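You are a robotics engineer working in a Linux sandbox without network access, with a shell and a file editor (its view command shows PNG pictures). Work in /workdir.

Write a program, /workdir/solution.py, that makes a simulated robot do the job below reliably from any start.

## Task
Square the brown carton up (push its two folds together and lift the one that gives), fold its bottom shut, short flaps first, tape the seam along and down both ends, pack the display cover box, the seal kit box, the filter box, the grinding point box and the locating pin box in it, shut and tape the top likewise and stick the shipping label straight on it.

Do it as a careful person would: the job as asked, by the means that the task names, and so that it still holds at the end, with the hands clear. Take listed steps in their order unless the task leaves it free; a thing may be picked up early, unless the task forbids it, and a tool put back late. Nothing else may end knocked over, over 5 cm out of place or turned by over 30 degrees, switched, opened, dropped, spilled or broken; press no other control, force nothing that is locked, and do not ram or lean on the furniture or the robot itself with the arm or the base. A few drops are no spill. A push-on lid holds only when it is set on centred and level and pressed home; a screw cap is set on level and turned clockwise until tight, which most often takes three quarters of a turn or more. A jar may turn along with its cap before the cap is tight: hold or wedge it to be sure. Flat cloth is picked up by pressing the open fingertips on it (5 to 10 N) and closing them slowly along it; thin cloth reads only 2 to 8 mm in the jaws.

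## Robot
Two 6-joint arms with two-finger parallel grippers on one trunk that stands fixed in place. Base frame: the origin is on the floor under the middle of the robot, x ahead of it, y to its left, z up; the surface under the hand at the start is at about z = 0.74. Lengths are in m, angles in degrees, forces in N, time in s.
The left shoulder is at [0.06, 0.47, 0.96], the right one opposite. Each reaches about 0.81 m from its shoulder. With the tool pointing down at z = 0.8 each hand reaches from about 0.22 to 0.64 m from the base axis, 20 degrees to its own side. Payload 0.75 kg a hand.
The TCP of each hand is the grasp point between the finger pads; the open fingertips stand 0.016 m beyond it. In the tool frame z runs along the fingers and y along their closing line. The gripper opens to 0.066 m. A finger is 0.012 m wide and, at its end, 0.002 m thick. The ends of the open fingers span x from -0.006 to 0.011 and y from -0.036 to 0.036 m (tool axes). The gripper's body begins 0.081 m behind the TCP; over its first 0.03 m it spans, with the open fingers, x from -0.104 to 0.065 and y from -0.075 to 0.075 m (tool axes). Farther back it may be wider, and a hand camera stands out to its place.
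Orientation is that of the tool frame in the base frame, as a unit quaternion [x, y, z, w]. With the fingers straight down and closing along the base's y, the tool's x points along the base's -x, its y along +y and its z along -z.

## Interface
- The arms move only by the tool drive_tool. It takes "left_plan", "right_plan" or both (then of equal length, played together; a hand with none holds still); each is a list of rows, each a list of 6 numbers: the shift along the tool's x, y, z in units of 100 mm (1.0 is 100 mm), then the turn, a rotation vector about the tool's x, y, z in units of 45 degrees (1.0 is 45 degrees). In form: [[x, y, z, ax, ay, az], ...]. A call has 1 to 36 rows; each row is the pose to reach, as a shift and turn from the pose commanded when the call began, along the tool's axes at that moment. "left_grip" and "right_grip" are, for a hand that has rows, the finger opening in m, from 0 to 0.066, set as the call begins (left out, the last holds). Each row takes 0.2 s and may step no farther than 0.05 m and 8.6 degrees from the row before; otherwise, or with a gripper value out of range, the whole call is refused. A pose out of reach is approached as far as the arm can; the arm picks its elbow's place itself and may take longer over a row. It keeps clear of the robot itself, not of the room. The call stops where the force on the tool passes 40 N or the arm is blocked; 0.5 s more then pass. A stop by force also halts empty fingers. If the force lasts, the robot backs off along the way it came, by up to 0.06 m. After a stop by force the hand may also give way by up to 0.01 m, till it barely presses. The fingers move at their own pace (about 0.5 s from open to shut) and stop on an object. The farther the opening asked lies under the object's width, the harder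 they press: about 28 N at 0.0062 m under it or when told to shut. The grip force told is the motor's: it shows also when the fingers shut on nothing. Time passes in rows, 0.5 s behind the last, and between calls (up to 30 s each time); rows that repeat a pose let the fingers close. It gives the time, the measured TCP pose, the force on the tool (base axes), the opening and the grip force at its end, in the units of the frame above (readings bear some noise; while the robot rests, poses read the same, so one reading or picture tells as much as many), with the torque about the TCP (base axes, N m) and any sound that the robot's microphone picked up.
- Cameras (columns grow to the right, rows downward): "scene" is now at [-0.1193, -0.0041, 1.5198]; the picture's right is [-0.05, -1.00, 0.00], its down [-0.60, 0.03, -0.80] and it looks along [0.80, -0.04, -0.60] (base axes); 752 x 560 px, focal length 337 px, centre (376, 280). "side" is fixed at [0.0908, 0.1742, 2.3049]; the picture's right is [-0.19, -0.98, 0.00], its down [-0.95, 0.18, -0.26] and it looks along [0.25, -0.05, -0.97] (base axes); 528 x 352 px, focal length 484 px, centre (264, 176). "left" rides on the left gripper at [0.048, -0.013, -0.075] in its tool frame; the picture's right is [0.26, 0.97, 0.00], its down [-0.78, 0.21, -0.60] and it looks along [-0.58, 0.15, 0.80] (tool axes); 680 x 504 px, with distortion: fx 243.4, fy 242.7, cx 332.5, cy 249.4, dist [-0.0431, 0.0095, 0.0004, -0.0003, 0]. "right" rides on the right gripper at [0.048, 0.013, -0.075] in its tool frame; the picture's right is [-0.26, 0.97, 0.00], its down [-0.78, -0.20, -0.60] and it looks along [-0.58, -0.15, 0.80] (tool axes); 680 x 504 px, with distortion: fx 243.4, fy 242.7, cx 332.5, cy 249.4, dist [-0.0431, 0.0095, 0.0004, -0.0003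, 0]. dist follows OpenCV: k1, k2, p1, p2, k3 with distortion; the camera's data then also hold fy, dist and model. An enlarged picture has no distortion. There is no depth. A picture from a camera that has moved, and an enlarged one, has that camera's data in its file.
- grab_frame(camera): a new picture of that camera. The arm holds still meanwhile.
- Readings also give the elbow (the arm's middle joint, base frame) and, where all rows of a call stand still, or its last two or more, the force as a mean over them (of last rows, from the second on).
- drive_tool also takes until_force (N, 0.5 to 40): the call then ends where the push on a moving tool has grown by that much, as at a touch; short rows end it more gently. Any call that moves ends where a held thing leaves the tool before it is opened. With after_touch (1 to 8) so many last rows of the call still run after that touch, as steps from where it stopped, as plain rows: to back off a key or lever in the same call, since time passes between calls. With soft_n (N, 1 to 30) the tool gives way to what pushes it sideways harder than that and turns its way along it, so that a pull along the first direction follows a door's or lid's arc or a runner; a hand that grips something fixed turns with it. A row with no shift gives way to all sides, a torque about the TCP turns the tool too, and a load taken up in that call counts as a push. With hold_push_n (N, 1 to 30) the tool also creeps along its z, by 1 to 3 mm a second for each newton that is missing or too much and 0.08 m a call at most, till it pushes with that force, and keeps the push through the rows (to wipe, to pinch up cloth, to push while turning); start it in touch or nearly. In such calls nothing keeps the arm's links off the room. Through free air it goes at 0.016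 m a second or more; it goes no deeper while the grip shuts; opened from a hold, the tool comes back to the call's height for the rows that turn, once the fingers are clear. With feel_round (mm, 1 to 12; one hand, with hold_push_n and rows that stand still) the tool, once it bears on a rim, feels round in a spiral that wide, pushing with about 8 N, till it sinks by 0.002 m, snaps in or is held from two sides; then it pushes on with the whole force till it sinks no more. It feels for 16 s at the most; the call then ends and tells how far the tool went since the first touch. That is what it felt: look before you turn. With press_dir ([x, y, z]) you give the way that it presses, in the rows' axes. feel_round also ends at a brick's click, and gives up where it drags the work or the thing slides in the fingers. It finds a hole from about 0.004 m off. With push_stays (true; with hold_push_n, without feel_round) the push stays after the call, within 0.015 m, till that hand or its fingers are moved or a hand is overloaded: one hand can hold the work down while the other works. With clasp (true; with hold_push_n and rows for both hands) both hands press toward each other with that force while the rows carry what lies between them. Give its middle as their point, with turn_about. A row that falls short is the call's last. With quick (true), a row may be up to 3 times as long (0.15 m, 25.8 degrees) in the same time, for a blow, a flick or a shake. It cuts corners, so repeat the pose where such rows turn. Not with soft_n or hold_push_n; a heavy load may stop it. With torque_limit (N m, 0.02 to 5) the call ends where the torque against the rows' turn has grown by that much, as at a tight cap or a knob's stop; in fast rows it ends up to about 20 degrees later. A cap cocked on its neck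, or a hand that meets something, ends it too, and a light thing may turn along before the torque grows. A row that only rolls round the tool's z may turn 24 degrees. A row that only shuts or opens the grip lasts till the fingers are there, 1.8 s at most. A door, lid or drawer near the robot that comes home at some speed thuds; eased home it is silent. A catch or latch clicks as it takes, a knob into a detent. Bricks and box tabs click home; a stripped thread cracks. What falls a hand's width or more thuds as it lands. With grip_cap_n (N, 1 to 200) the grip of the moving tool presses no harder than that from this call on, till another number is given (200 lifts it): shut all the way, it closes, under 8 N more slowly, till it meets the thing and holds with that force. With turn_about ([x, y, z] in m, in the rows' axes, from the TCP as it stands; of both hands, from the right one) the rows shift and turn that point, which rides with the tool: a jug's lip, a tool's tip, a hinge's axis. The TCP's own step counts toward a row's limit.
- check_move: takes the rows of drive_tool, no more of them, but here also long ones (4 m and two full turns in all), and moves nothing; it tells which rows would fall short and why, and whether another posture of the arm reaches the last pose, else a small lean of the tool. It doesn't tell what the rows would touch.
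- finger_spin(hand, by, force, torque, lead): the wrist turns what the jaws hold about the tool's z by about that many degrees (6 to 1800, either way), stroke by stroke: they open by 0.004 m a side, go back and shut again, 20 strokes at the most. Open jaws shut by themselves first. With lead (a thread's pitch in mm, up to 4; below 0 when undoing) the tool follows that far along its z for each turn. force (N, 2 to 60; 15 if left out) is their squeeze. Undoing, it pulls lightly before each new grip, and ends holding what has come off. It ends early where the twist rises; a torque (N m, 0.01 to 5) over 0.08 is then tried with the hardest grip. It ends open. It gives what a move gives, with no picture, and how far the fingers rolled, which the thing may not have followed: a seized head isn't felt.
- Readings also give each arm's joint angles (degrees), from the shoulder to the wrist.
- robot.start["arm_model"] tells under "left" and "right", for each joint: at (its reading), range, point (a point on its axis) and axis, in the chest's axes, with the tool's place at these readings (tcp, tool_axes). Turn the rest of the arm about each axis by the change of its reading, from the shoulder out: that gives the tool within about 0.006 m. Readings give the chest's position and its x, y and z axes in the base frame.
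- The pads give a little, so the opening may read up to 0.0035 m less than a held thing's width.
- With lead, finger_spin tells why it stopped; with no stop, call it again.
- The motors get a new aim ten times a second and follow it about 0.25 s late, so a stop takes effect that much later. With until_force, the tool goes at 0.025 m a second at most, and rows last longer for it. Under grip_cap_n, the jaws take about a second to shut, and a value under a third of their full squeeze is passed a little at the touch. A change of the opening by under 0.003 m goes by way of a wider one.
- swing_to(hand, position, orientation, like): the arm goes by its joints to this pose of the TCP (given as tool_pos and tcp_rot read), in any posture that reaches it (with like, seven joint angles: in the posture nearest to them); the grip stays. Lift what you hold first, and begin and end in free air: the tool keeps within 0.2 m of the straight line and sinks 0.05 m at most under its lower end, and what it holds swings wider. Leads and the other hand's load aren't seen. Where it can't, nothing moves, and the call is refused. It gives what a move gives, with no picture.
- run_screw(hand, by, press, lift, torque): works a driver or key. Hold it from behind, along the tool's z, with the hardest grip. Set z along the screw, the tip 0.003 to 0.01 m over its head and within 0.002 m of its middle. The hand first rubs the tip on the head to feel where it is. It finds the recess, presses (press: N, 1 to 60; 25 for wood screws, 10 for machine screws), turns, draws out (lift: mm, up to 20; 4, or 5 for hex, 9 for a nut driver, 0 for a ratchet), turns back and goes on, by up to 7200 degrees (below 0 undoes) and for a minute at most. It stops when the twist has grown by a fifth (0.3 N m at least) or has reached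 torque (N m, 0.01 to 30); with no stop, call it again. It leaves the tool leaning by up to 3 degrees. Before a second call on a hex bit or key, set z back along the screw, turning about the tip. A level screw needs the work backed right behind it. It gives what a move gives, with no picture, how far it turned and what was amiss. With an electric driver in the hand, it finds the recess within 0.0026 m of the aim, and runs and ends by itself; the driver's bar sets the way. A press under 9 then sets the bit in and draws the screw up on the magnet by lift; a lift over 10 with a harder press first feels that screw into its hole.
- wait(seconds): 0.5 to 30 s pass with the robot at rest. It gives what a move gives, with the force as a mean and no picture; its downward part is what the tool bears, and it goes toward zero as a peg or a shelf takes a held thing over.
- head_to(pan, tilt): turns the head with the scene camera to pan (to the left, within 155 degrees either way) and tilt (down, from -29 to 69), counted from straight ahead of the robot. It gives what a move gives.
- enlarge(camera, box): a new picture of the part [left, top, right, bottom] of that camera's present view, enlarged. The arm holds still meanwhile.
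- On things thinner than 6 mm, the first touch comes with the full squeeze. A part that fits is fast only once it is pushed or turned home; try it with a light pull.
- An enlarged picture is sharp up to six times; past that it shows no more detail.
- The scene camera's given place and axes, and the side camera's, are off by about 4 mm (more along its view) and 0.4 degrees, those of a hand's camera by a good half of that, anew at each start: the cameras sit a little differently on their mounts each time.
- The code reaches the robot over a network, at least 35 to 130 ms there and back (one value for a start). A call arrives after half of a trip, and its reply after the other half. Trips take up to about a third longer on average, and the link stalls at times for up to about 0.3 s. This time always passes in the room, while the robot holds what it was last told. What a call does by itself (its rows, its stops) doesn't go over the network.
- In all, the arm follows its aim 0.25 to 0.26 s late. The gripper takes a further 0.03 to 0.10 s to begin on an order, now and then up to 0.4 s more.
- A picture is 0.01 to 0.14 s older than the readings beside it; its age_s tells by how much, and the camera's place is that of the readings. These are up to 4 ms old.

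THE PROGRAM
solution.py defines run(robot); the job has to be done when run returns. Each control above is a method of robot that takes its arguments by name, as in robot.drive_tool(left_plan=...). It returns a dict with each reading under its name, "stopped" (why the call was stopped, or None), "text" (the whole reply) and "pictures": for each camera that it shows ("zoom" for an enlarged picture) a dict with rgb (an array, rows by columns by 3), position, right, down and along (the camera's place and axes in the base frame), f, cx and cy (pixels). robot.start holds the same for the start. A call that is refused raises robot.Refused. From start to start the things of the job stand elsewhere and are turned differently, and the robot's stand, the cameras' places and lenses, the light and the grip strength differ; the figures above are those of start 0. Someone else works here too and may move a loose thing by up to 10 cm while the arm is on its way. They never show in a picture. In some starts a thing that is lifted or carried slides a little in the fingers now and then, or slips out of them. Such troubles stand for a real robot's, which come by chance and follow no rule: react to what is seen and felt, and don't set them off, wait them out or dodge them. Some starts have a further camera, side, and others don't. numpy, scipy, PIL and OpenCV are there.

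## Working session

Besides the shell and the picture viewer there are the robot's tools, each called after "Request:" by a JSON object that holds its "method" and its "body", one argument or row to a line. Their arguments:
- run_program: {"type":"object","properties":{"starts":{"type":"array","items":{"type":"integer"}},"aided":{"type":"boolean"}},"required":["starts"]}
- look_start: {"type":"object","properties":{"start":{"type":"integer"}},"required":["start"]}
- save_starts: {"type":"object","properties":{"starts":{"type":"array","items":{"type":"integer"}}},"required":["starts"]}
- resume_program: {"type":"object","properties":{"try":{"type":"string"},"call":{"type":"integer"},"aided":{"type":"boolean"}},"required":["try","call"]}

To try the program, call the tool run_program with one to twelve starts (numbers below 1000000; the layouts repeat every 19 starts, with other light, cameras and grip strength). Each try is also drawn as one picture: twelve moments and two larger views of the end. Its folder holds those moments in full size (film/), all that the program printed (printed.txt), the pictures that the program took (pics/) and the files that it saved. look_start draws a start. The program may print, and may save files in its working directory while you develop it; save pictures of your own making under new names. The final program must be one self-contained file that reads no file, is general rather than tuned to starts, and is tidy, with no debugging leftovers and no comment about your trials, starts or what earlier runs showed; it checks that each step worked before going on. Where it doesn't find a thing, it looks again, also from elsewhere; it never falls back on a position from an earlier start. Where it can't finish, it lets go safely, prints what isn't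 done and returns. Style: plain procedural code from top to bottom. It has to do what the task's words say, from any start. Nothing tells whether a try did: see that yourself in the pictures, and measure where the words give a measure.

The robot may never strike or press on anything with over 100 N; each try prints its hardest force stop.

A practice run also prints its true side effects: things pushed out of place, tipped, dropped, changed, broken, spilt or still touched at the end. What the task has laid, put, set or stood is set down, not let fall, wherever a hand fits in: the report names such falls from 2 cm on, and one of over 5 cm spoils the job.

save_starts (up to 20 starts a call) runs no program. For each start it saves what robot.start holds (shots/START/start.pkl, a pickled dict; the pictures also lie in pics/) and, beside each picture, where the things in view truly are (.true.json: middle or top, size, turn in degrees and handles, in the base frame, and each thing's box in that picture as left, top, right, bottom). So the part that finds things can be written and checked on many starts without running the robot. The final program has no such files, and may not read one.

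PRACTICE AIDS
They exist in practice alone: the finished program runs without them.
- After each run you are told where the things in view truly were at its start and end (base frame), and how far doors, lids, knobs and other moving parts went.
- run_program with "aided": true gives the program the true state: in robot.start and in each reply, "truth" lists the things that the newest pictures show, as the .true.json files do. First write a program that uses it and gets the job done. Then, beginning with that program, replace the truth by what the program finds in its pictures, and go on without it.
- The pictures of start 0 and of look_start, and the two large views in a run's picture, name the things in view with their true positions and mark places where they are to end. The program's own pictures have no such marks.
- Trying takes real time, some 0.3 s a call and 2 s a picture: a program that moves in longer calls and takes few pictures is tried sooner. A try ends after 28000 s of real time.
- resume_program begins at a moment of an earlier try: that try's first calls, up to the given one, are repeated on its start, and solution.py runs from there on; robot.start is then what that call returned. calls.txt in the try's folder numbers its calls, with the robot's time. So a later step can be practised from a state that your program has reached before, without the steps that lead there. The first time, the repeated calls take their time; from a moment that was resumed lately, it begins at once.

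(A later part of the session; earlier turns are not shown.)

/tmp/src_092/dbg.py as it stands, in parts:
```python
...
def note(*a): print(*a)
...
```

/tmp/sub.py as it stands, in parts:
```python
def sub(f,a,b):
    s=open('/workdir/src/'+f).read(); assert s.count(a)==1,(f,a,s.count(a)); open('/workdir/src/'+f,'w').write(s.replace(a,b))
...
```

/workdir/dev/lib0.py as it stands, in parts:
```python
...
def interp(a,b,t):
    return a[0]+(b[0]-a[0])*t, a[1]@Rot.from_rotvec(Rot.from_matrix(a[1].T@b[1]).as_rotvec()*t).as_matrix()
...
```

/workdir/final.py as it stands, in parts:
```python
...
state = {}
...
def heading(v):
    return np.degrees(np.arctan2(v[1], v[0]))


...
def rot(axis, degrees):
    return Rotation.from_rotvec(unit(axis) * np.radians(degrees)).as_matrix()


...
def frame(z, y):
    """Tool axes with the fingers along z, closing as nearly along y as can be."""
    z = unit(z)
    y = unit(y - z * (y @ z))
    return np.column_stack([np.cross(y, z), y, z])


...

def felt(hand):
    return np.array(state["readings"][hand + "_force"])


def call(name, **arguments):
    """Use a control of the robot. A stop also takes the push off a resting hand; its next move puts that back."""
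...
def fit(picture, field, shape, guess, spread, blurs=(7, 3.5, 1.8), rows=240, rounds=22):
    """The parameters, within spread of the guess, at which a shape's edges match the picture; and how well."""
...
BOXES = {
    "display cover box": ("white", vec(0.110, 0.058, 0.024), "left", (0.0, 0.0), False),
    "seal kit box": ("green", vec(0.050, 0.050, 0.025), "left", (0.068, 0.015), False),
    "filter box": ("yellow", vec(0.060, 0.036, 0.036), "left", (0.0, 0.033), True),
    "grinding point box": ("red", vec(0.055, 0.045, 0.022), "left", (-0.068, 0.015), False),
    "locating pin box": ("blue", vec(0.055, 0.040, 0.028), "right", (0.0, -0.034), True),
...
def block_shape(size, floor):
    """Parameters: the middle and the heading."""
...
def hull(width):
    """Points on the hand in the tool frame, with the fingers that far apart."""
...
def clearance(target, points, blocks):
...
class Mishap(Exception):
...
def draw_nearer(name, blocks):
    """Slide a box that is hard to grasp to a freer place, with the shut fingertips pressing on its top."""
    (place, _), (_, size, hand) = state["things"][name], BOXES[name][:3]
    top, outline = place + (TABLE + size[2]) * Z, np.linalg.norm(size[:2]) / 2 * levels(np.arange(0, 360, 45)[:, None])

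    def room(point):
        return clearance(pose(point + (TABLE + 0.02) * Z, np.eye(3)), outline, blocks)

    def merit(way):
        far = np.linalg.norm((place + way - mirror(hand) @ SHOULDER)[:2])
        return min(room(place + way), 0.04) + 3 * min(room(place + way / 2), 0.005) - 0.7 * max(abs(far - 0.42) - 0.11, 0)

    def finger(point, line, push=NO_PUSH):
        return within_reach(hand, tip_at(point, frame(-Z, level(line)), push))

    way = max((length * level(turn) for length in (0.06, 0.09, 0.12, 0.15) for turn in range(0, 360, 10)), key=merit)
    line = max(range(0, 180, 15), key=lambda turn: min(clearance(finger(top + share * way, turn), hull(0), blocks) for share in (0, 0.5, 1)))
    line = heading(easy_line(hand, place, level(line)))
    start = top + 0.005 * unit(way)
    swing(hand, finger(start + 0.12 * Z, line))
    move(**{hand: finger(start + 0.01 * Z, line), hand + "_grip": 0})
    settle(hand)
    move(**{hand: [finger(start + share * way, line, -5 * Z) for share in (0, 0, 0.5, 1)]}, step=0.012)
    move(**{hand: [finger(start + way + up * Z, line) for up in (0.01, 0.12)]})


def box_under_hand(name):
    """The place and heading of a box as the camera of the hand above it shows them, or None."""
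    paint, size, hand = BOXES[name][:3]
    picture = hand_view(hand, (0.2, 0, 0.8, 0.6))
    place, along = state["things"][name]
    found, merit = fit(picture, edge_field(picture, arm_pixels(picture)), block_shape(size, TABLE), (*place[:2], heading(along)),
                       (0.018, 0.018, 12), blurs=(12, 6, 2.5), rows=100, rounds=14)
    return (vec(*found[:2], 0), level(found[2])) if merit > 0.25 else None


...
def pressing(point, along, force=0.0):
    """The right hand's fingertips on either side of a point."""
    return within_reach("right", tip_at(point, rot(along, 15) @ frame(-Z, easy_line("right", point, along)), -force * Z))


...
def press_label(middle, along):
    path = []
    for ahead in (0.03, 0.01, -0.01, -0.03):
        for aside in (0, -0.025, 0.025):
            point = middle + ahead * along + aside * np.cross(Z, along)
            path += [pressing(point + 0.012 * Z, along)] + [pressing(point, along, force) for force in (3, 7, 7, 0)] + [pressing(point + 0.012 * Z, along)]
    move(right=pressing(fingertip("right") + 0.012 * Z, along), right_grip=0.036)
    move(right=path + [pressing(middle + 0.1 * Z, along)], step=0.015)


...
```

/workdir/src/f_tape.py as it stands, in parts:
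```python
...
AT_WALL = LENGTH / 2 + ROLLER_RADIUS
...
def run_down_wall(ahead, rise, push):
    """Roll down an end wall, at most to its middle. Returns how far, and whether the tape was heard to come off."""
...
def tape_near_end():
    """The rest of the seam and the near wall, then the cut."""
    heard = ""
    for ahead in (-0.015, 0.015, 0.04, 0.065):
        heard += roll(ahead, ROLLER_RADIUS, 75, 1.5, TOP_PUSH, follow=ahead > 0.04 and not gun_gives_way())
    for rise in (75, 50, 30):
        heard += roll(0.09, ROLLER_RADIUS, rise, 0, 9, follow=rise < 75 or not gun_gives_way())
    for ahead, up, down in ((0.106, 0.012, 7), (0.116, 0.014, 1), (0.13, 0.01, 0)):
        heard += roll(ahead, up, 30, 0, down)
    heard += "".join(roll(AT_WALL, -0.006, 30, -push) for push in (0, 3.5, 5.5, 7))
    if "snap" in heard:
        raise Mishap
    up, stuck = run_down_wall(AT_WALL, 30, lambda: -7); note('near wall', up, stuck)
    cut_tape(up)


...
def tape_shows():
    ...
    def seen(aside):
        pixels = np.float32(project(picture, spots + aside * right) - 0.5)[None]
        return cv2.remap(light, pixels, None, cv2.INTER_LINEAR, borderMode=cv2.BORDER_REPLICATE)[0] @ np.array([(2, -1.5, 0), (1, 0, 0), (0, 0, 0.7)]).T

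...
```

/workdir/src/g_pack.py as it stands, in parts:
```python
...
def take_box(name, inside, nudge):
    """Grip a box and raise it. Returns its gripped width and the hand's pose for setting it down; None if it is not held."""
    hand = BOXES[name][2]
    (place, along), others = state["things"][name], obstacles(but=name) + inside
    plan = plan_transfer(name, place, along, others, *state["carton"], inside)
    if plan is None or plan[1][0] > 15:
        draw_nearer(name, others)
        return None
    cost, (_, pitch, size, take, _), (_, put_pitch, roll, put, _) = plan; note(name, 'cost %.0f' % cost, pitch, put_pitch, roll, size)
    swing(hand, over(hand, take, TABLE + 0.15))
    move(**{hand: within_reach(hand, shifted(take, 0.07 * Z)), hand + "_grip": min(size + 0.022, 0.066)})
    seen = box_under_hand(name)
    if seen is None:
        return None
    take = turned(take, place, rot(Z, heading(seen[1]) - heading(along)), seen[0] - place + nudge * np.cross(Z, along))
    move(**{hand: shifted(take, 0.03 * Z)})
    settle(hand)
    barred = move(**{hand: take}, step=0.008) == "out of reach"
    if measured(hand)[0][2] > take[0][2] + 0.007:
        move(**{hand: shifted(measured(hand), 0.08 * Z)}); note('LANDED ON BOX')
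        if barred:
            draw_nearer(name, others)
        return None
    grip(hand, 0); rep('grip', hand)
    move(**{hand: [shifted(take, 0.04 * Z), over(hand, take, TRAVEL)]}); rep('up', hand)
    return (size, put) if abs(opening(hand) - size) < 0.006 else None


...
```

```bash
cd /workdir; python3 - <<'E'
exec(open('/tmp/sub.py').read())
sub('a_core.py','''def felt(hand):
    return np.array(state["readings"][hand + "_force"])


''','')
open('/workdir/src/dbg.py','a').write('''
def felt(hand): return np.array(state["readings"][hand + "_force"])
''')
sub('f_tape.py','''    up, stuck = run_down_wall(AT_WALL, 30, lambda: -7); note('near wall', up, stuck)''','''    up, _ = run_down_wall(AT_WALL, 30, lambda: -7); note('near wall', up, _)''')
sub('g_pack.py','paint, size, hand = BOXES[name][:3]','_, size, hand = BOXES[name][:3]')
sub('g_pack.py','''cost, (_, pitch, size, take, _), (_, put_pitch, roll, put, _) = plan; note(name, 'cost %.0f' % cost, pitch, put_pitch, roll, size)''','''_, (_, _, size, take, _), (_, _, _, put, _) = plan; note(name, 'cost %.0f' % plan[0], plan[1][1], plan[2][1:3], size)''')
sub('g_pack.py','''    line = max(range(0, 180, 15), key=lambda turn: min(clearance(finger(top + share * way, turn), hull(0), blocks) for share in (0, 0.5, 1)))''','''    line = max(range(0, 180, 15),
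               key=lambda turn: min(clearance(finger(top + share * way, turn), hull(0), blocks) for share in (0, 0.5, 1)))''')
sub('h_label.py','''            path += [pressing(point + 0.012 * Z, along)] + [pressing(point, along, force) for force in (3, 7, 7, 0)] + [pressing(point + 0.012 * Z, along)]''','''            above = pressing(point + 0.012 * Z, along)
            path += [above] + [pressing(point, along, force) for force in (3, 7, 7, 0)] + [above]''')
sub('f_tape.py','''        return cv2.remap(light, pixels, None, cv2.INTER_LINEAR, borderMode=cv2.BORDER_REPLICATE)[0] @ np.array([(2, -1.5, 0), (1, 0, 0), (0, 0, 0.7)]).T''','''        samples = cv2.remap(light, pixels, None, cv2.INTER_LINEAR, borderMode=cv2.BORDER_REPLICATE)[0]
        return samples @ np.array([(2, -1.5, 0), (1, 0, 0), (0, 0, 0.7)]).T''')
E
python3 tidy.py; sed -n '855,858p;953,957p;1132,1136p' final.py; grep -n "count" final.py; cat src/b_dims.py src/c_things.py
```

```text
unused globals set()
unused in blobs {'count'}
long 855 150
long 954 143
long 1133 143
1904 lines
                    row, merit = fit(near, field, block_shape(size, floor), (*spot[:2], heading(along) + turn), (0.02, 0.02, 14), rows=100, rounds=14)
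                    found.append((merit, vec(*row[:2], 0), level(row[2])))
                    if merit > 0.42:
                        return found[-1][1:]
    push = force * (unit(low - corner) if erected < 85 else -wall)
    left, right = (rot(along, lean * np.interp(erected, (45, 82), (1, 0))) @ rot(away, np.interp(erected, (20, 82), tilts)) @ frame(-Z, -along)
                   for lean, tilts in zip(leans, ((-29, -35), (20, 30))))
    return {"left": tip_at(low, left, -push - np.interp(erected, (17, 26), (2, 0)) * Z * (force > 0)),
            "right": tip_at(corner + FORK / 2 * right[:, 1], right, push)}
    turn = wrap(heading(goal_along) - heading(along))
    move(right=[turned(start, centre, rot(Z, share * turn), share * (goal - centre)) for share in np.linspace(0, 1, 9)[1:]], step=0.02, turn=5)
    settle("right")
    grip("right", 0.045)
    shift("right", 0.08 * Z)
424:    labels, count = ndimage.label(ndimage.binary_dilation(mask))
441:def spread_along(ends, count=10):
442:    share = ((np.arange(count) + 0.5) / count)[:, None]
784:    def arc(centre, radius, middle, sweep, count):
785:        points = centre + radius * levels(middle + np.linspace(-sweep, sweep, count + 1)[:, None])
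789:    for centre, radius, end, count in ((ROLL, ROLL_RADIUS, face, 12), (ROLLER, ROLLER_RADIUS, 1.1 * face, 5)):
791:        rim = arc(centre - face, radius, facing, sweep, count)
792:        arc(centre + end, radius, facing, *((180, 2 * count) if eye[2] > end[2] else (sweep, count)))
1486:    if not stuck or "snap" in heard or heard.count("rip") < 2:


# ---------------------------------------------------------------- the carton

LENGTH, WIDTH, HEIGHT = 0.227, 0.1575, 0.103        # outside, squared up
LONG_FLAP, SHORT_FLAP, CARD = 0.076, 0.066, 0.0035
WORK_HEADING = -25                      # of the seam while it is taped
SHUT = (90, 90, 90, 90)
SPREAD = -60                            # where the top's long flaps rest during packing


# ---------------------------------------------------------------- the loose things

# name: paint, size, hand, place in the carton (along, across), and whether it lies on the first box
BOXES = {
    "display cover box": ("white", vec(0.110, 0.058, 0.024), "left", (0.0, 0.0), False),
    "seal kit box": ("green", vec(0.050, 0.050, 0.025), "left", (0.068, 0.015), False),
    "filter box": ("yellow", vec(0.060, 0.036, 0.036), "left", (0.0, 0.033), True),
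    "grinding point box": ("red", vec(0.055, 0.045, 0.022), "left", (-0.068, 0.015), False),
    "locating pin box": ("blue", vec(0.055, 0.040, 0.028), "right", (0.0, -0.034), True),
}
LABEL, FEEDER_TOP = vec(0.114, 0.076, 0.0005), 0.815
BODY_FRONT, BODY_TOP = 0.165, 0.9       # of the robot's stand


def block_shape(size, floor):
    """Parameters: the middle and the heading."""
    def shape(rows):
        x, y, yaw = rows.T[..., None]
        u, v, w = size[0] / 2 * levels(yaw), size[1] / 2 * levels(yaw + 90), size[2] / 2 * Z + 0 * x
        middle = x * X + y * Y + floor * Z + w
        return outlined([panel(middle + w, u, v)] + [panel(middle + side * out, across, w) for out, across in ((u, v), (v, u))
                                                     for side in (-1, 1) if size[2] > 0.01])
    return shape


def find_block(paint, size, floor, picture):
    """Place and heading of a block, from a picture of the table and a closer look; or None."""
    found = []
    for _, place, along in blocks_in(picture, paint, size, floor)[:3]:
        near = look_at(place + floor * Z, 0.12)
        for _, spot, along in blocks_in(near, paint, size, floor):
            if np.linalg.norm(spot - place) < 0.04:
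                field = edge_field(near)
                for turn in (0, 25, -25, 90):
                    row, merit = fit(near, field, block_shape(size, floor), (*spot[:2], heading(along) + turn), (0.02, 0.02, 14), rows=100, rounds=14)
                    note('block', paint, row, round(merit, 2)); sketch(near, block_shape(size, floor), row)
                    found.append((merit, vec(*row[:2], 0), level(row[2])))
                    if merit > 0.42:
                        return found[-1][1:]
                break
    best = max(found, key=lambda each: each[0], default=None)
    return best[1:] if best and best[0] > 0.33 else None


def find_box(name, picture=None):
    return find_block(*BOXES[name][:2], TABLE, picture or overview())


def find_label(picture=None):
    found = find_block("white", LABEL, FEEDER_TOP, picture or overview())
    return found and (found[0], found[1] * np.sign(found[1][0]))


def find_gun(picture=None):
    """The middle of the lying gun's handle and the way to its roller, or None."""
    picture = picture or overview()
    reds = [on_plane(picture, pixels, GUN_HEIGHT + 0.02) for pixels in blobs(ndimage.binary_opening(painted(picture, "red")), 30)]
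    reds = [(points.mean(axis=0) * (1, 1, 0), sorted(cv2.minAreaRect(np.float32(points[:, :2]))[1])) for points in reds]
    for hub in (middle for middle, sides in reds if 0.055 < sides[0] and sides[1] < 0.095 and on_table(middle)):
        for handle in (middle for middle, sides in reds if sides[1] > 0.09 and 0.08 < np.linalg.norm(middle - hub) < 0.17):
            yaw = heading(hub - handle) - heading(ROLL)
            lying = gun_at(picture, hub - rot(Z, yaw) @ ROLL + GUN_HEIGHT * Z, rot(Z, yaw), ROLL)
            found = match(lying, (hub + handle) / 2 + TABLE * Z, 0.17, np.zeros(6), (0.015, 0.015, 0, 0, 0, 12), 0.2, carton=False)
            if found is not None:
                return hub + found[:3] - rot(Z, yaw + found[5]) @ ROLL, level(yaw + found[5])
    return None


def survey():
    picture = overview()
    state["things"] = {name: find_box(name, picture) or search(name, lambda: find_box(name)) for name in BOXES}
    state["things"]["label"] = find_label(picture) or search("label", find_label)
    state["things"]["gun"] = state["gun's place"] = find_gun(picture) or search("tape gun", find_gun)


def block(centre, along, length, width, top):
    """Something that stands on the table, for the hand to keep clear of."""
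    return centre[:2], np.array([along[:2], np.cross(Z, along)[:2]]), vec(length, width) / 2, top


def obstacles(but=None):
    blocks = [block(0 * X, X, 2 * BODY_FRONT, 1.4, BODY_TOP)]
    for name, (place, along) in state["things"].items():
        if name == "label" and but != name:
            blocks.append(block(place + 0.02 * along, along, 0.15, 0.12, FEEDER_TOP))
        elif name == "gun":
            blocks += [block(place + rot(Z, heading(along)) @ vec(0.155, 0.012, 0), along, 0.17, 0.125, TABLE + 0.06),
                       block(place, along, 0.13, 0.024, TABLE + 0.047)]
        elif name != but:
            blocks.append(block(place, along, *BOXES[name][1] + TABLE * Z))
    return blocks


def hull(width):
    """Points on the hand in the tool frame, with the fingers that far apart."""
    points = []
    for back in np.linspace(0, 0.09, 7):
        for x in (-min(0.006 + 0.36 * back, 0.026), min(0.011 + 0.46 * back, 0.034)):
            points += [(x, side * (width / 2 + min(0.003 + 0.3 * back, 0.022)), back) for side in (-1, 1)]
    points += [(x, y, back) for x in (-0.028, 0.028) for y in np.linspace(-0.075, 0.075, 7) for back in (0.097, 0.125)]
    points += [(x, y, back) for y in (-0.024, 0.024)
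               for x, back in ((-0.065, 0.105), (-0.085, 0.1), (-0.104, 0.113), (-0.1, 0.15), (0.05, 0.08), (0.065, 0.09),
                               (0.06, 0.12), (0.04, 0.16), (0.04, 0.22), (-0.04, 0.22))]
    return np.array(points) * vec(1, 1, -1) + TIP[2] * Z


def clearance(target, points, blocks):
    points = target[0] + points @ target[1].T
    least = points[:, 2].min() - TABLE + 0.02
    for centre, axes, half, top in blocks:
        out = np.column_stack([abs((points[:, :2] - centre) @ axes.T) - half, points[:, 2] - top])
        least = min(least, (np.linalg.norm(np.maximum(out, 0), axis=1) + np.minimum(out.max(axis=1), 0)).min())
    return least


def feasible(hand, target):
    q = inverse(hand, target)
    return wrist_reach(hand, target) < REACH and (q > JOINT_LOW + 8).all() and (q < JOINT_HIGH - 8).all() and q[4] > 12
```

```bash
cd /workdir; python3 - <<'E'
exec(open('/tmp/sub.py').read())
sub('c_see.py','labels, count = ndimage.label','labels, _ = ndimage.label')
sub('c_things.py','''                    row, merit = fit(near, field, block_shape(size, floor), (*spot[:2], heading(along) + turn), (0.02, 0.02, 14), rows=100, rounds=14)''','''                    row, merit = fit(near, field, block_shape(size, floor), (*spot[:2], heading(along) + turn), (0.02, 0.02, 14),
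                                     rows=100, rounds=14)''')
sub('d_square.py','''    left, right = (rot(along, lean * np.interp(erected, (45, 82), (1, 0))) @ rot(away, np.interp(erected, (20, 82), tilts)) @ frame(-Z, -along)
                   for lean, tilts''','''    left, right = (rot(along, lean * np.interp(erected, (45, 82), (1, 0))) @ rot(away, np.interp(erected, (20, 82), tilts))
                   @ frame(-Z, -along) for lean, tilts''')
sub('d_turn.py','''for share in np.linspace(0, 1, 9)[1:]], step=0.02, turn=5)''','''for share in np.linspace(0, 1, 9)[1:]],
         step=0.02, turn=5)''')
E
python3 tidy.py; cp final.py solution.py; python3 -m py_compile solution.py; rm -rf /tmp/src_093; cp -r src /tmp/src_093; cp final.py /tmp/final_093.py; grep -nE "DEV|truth|imwrite|note\(|print\(" solution.py
```

```text
unused globals set()
1906 lines
1900:            print(f"Stopped: {trouble}. Not done: {', '.join(name for name, _ in STEPS[done:])}.")
1904:                print("The hands could not be taken away.")
```

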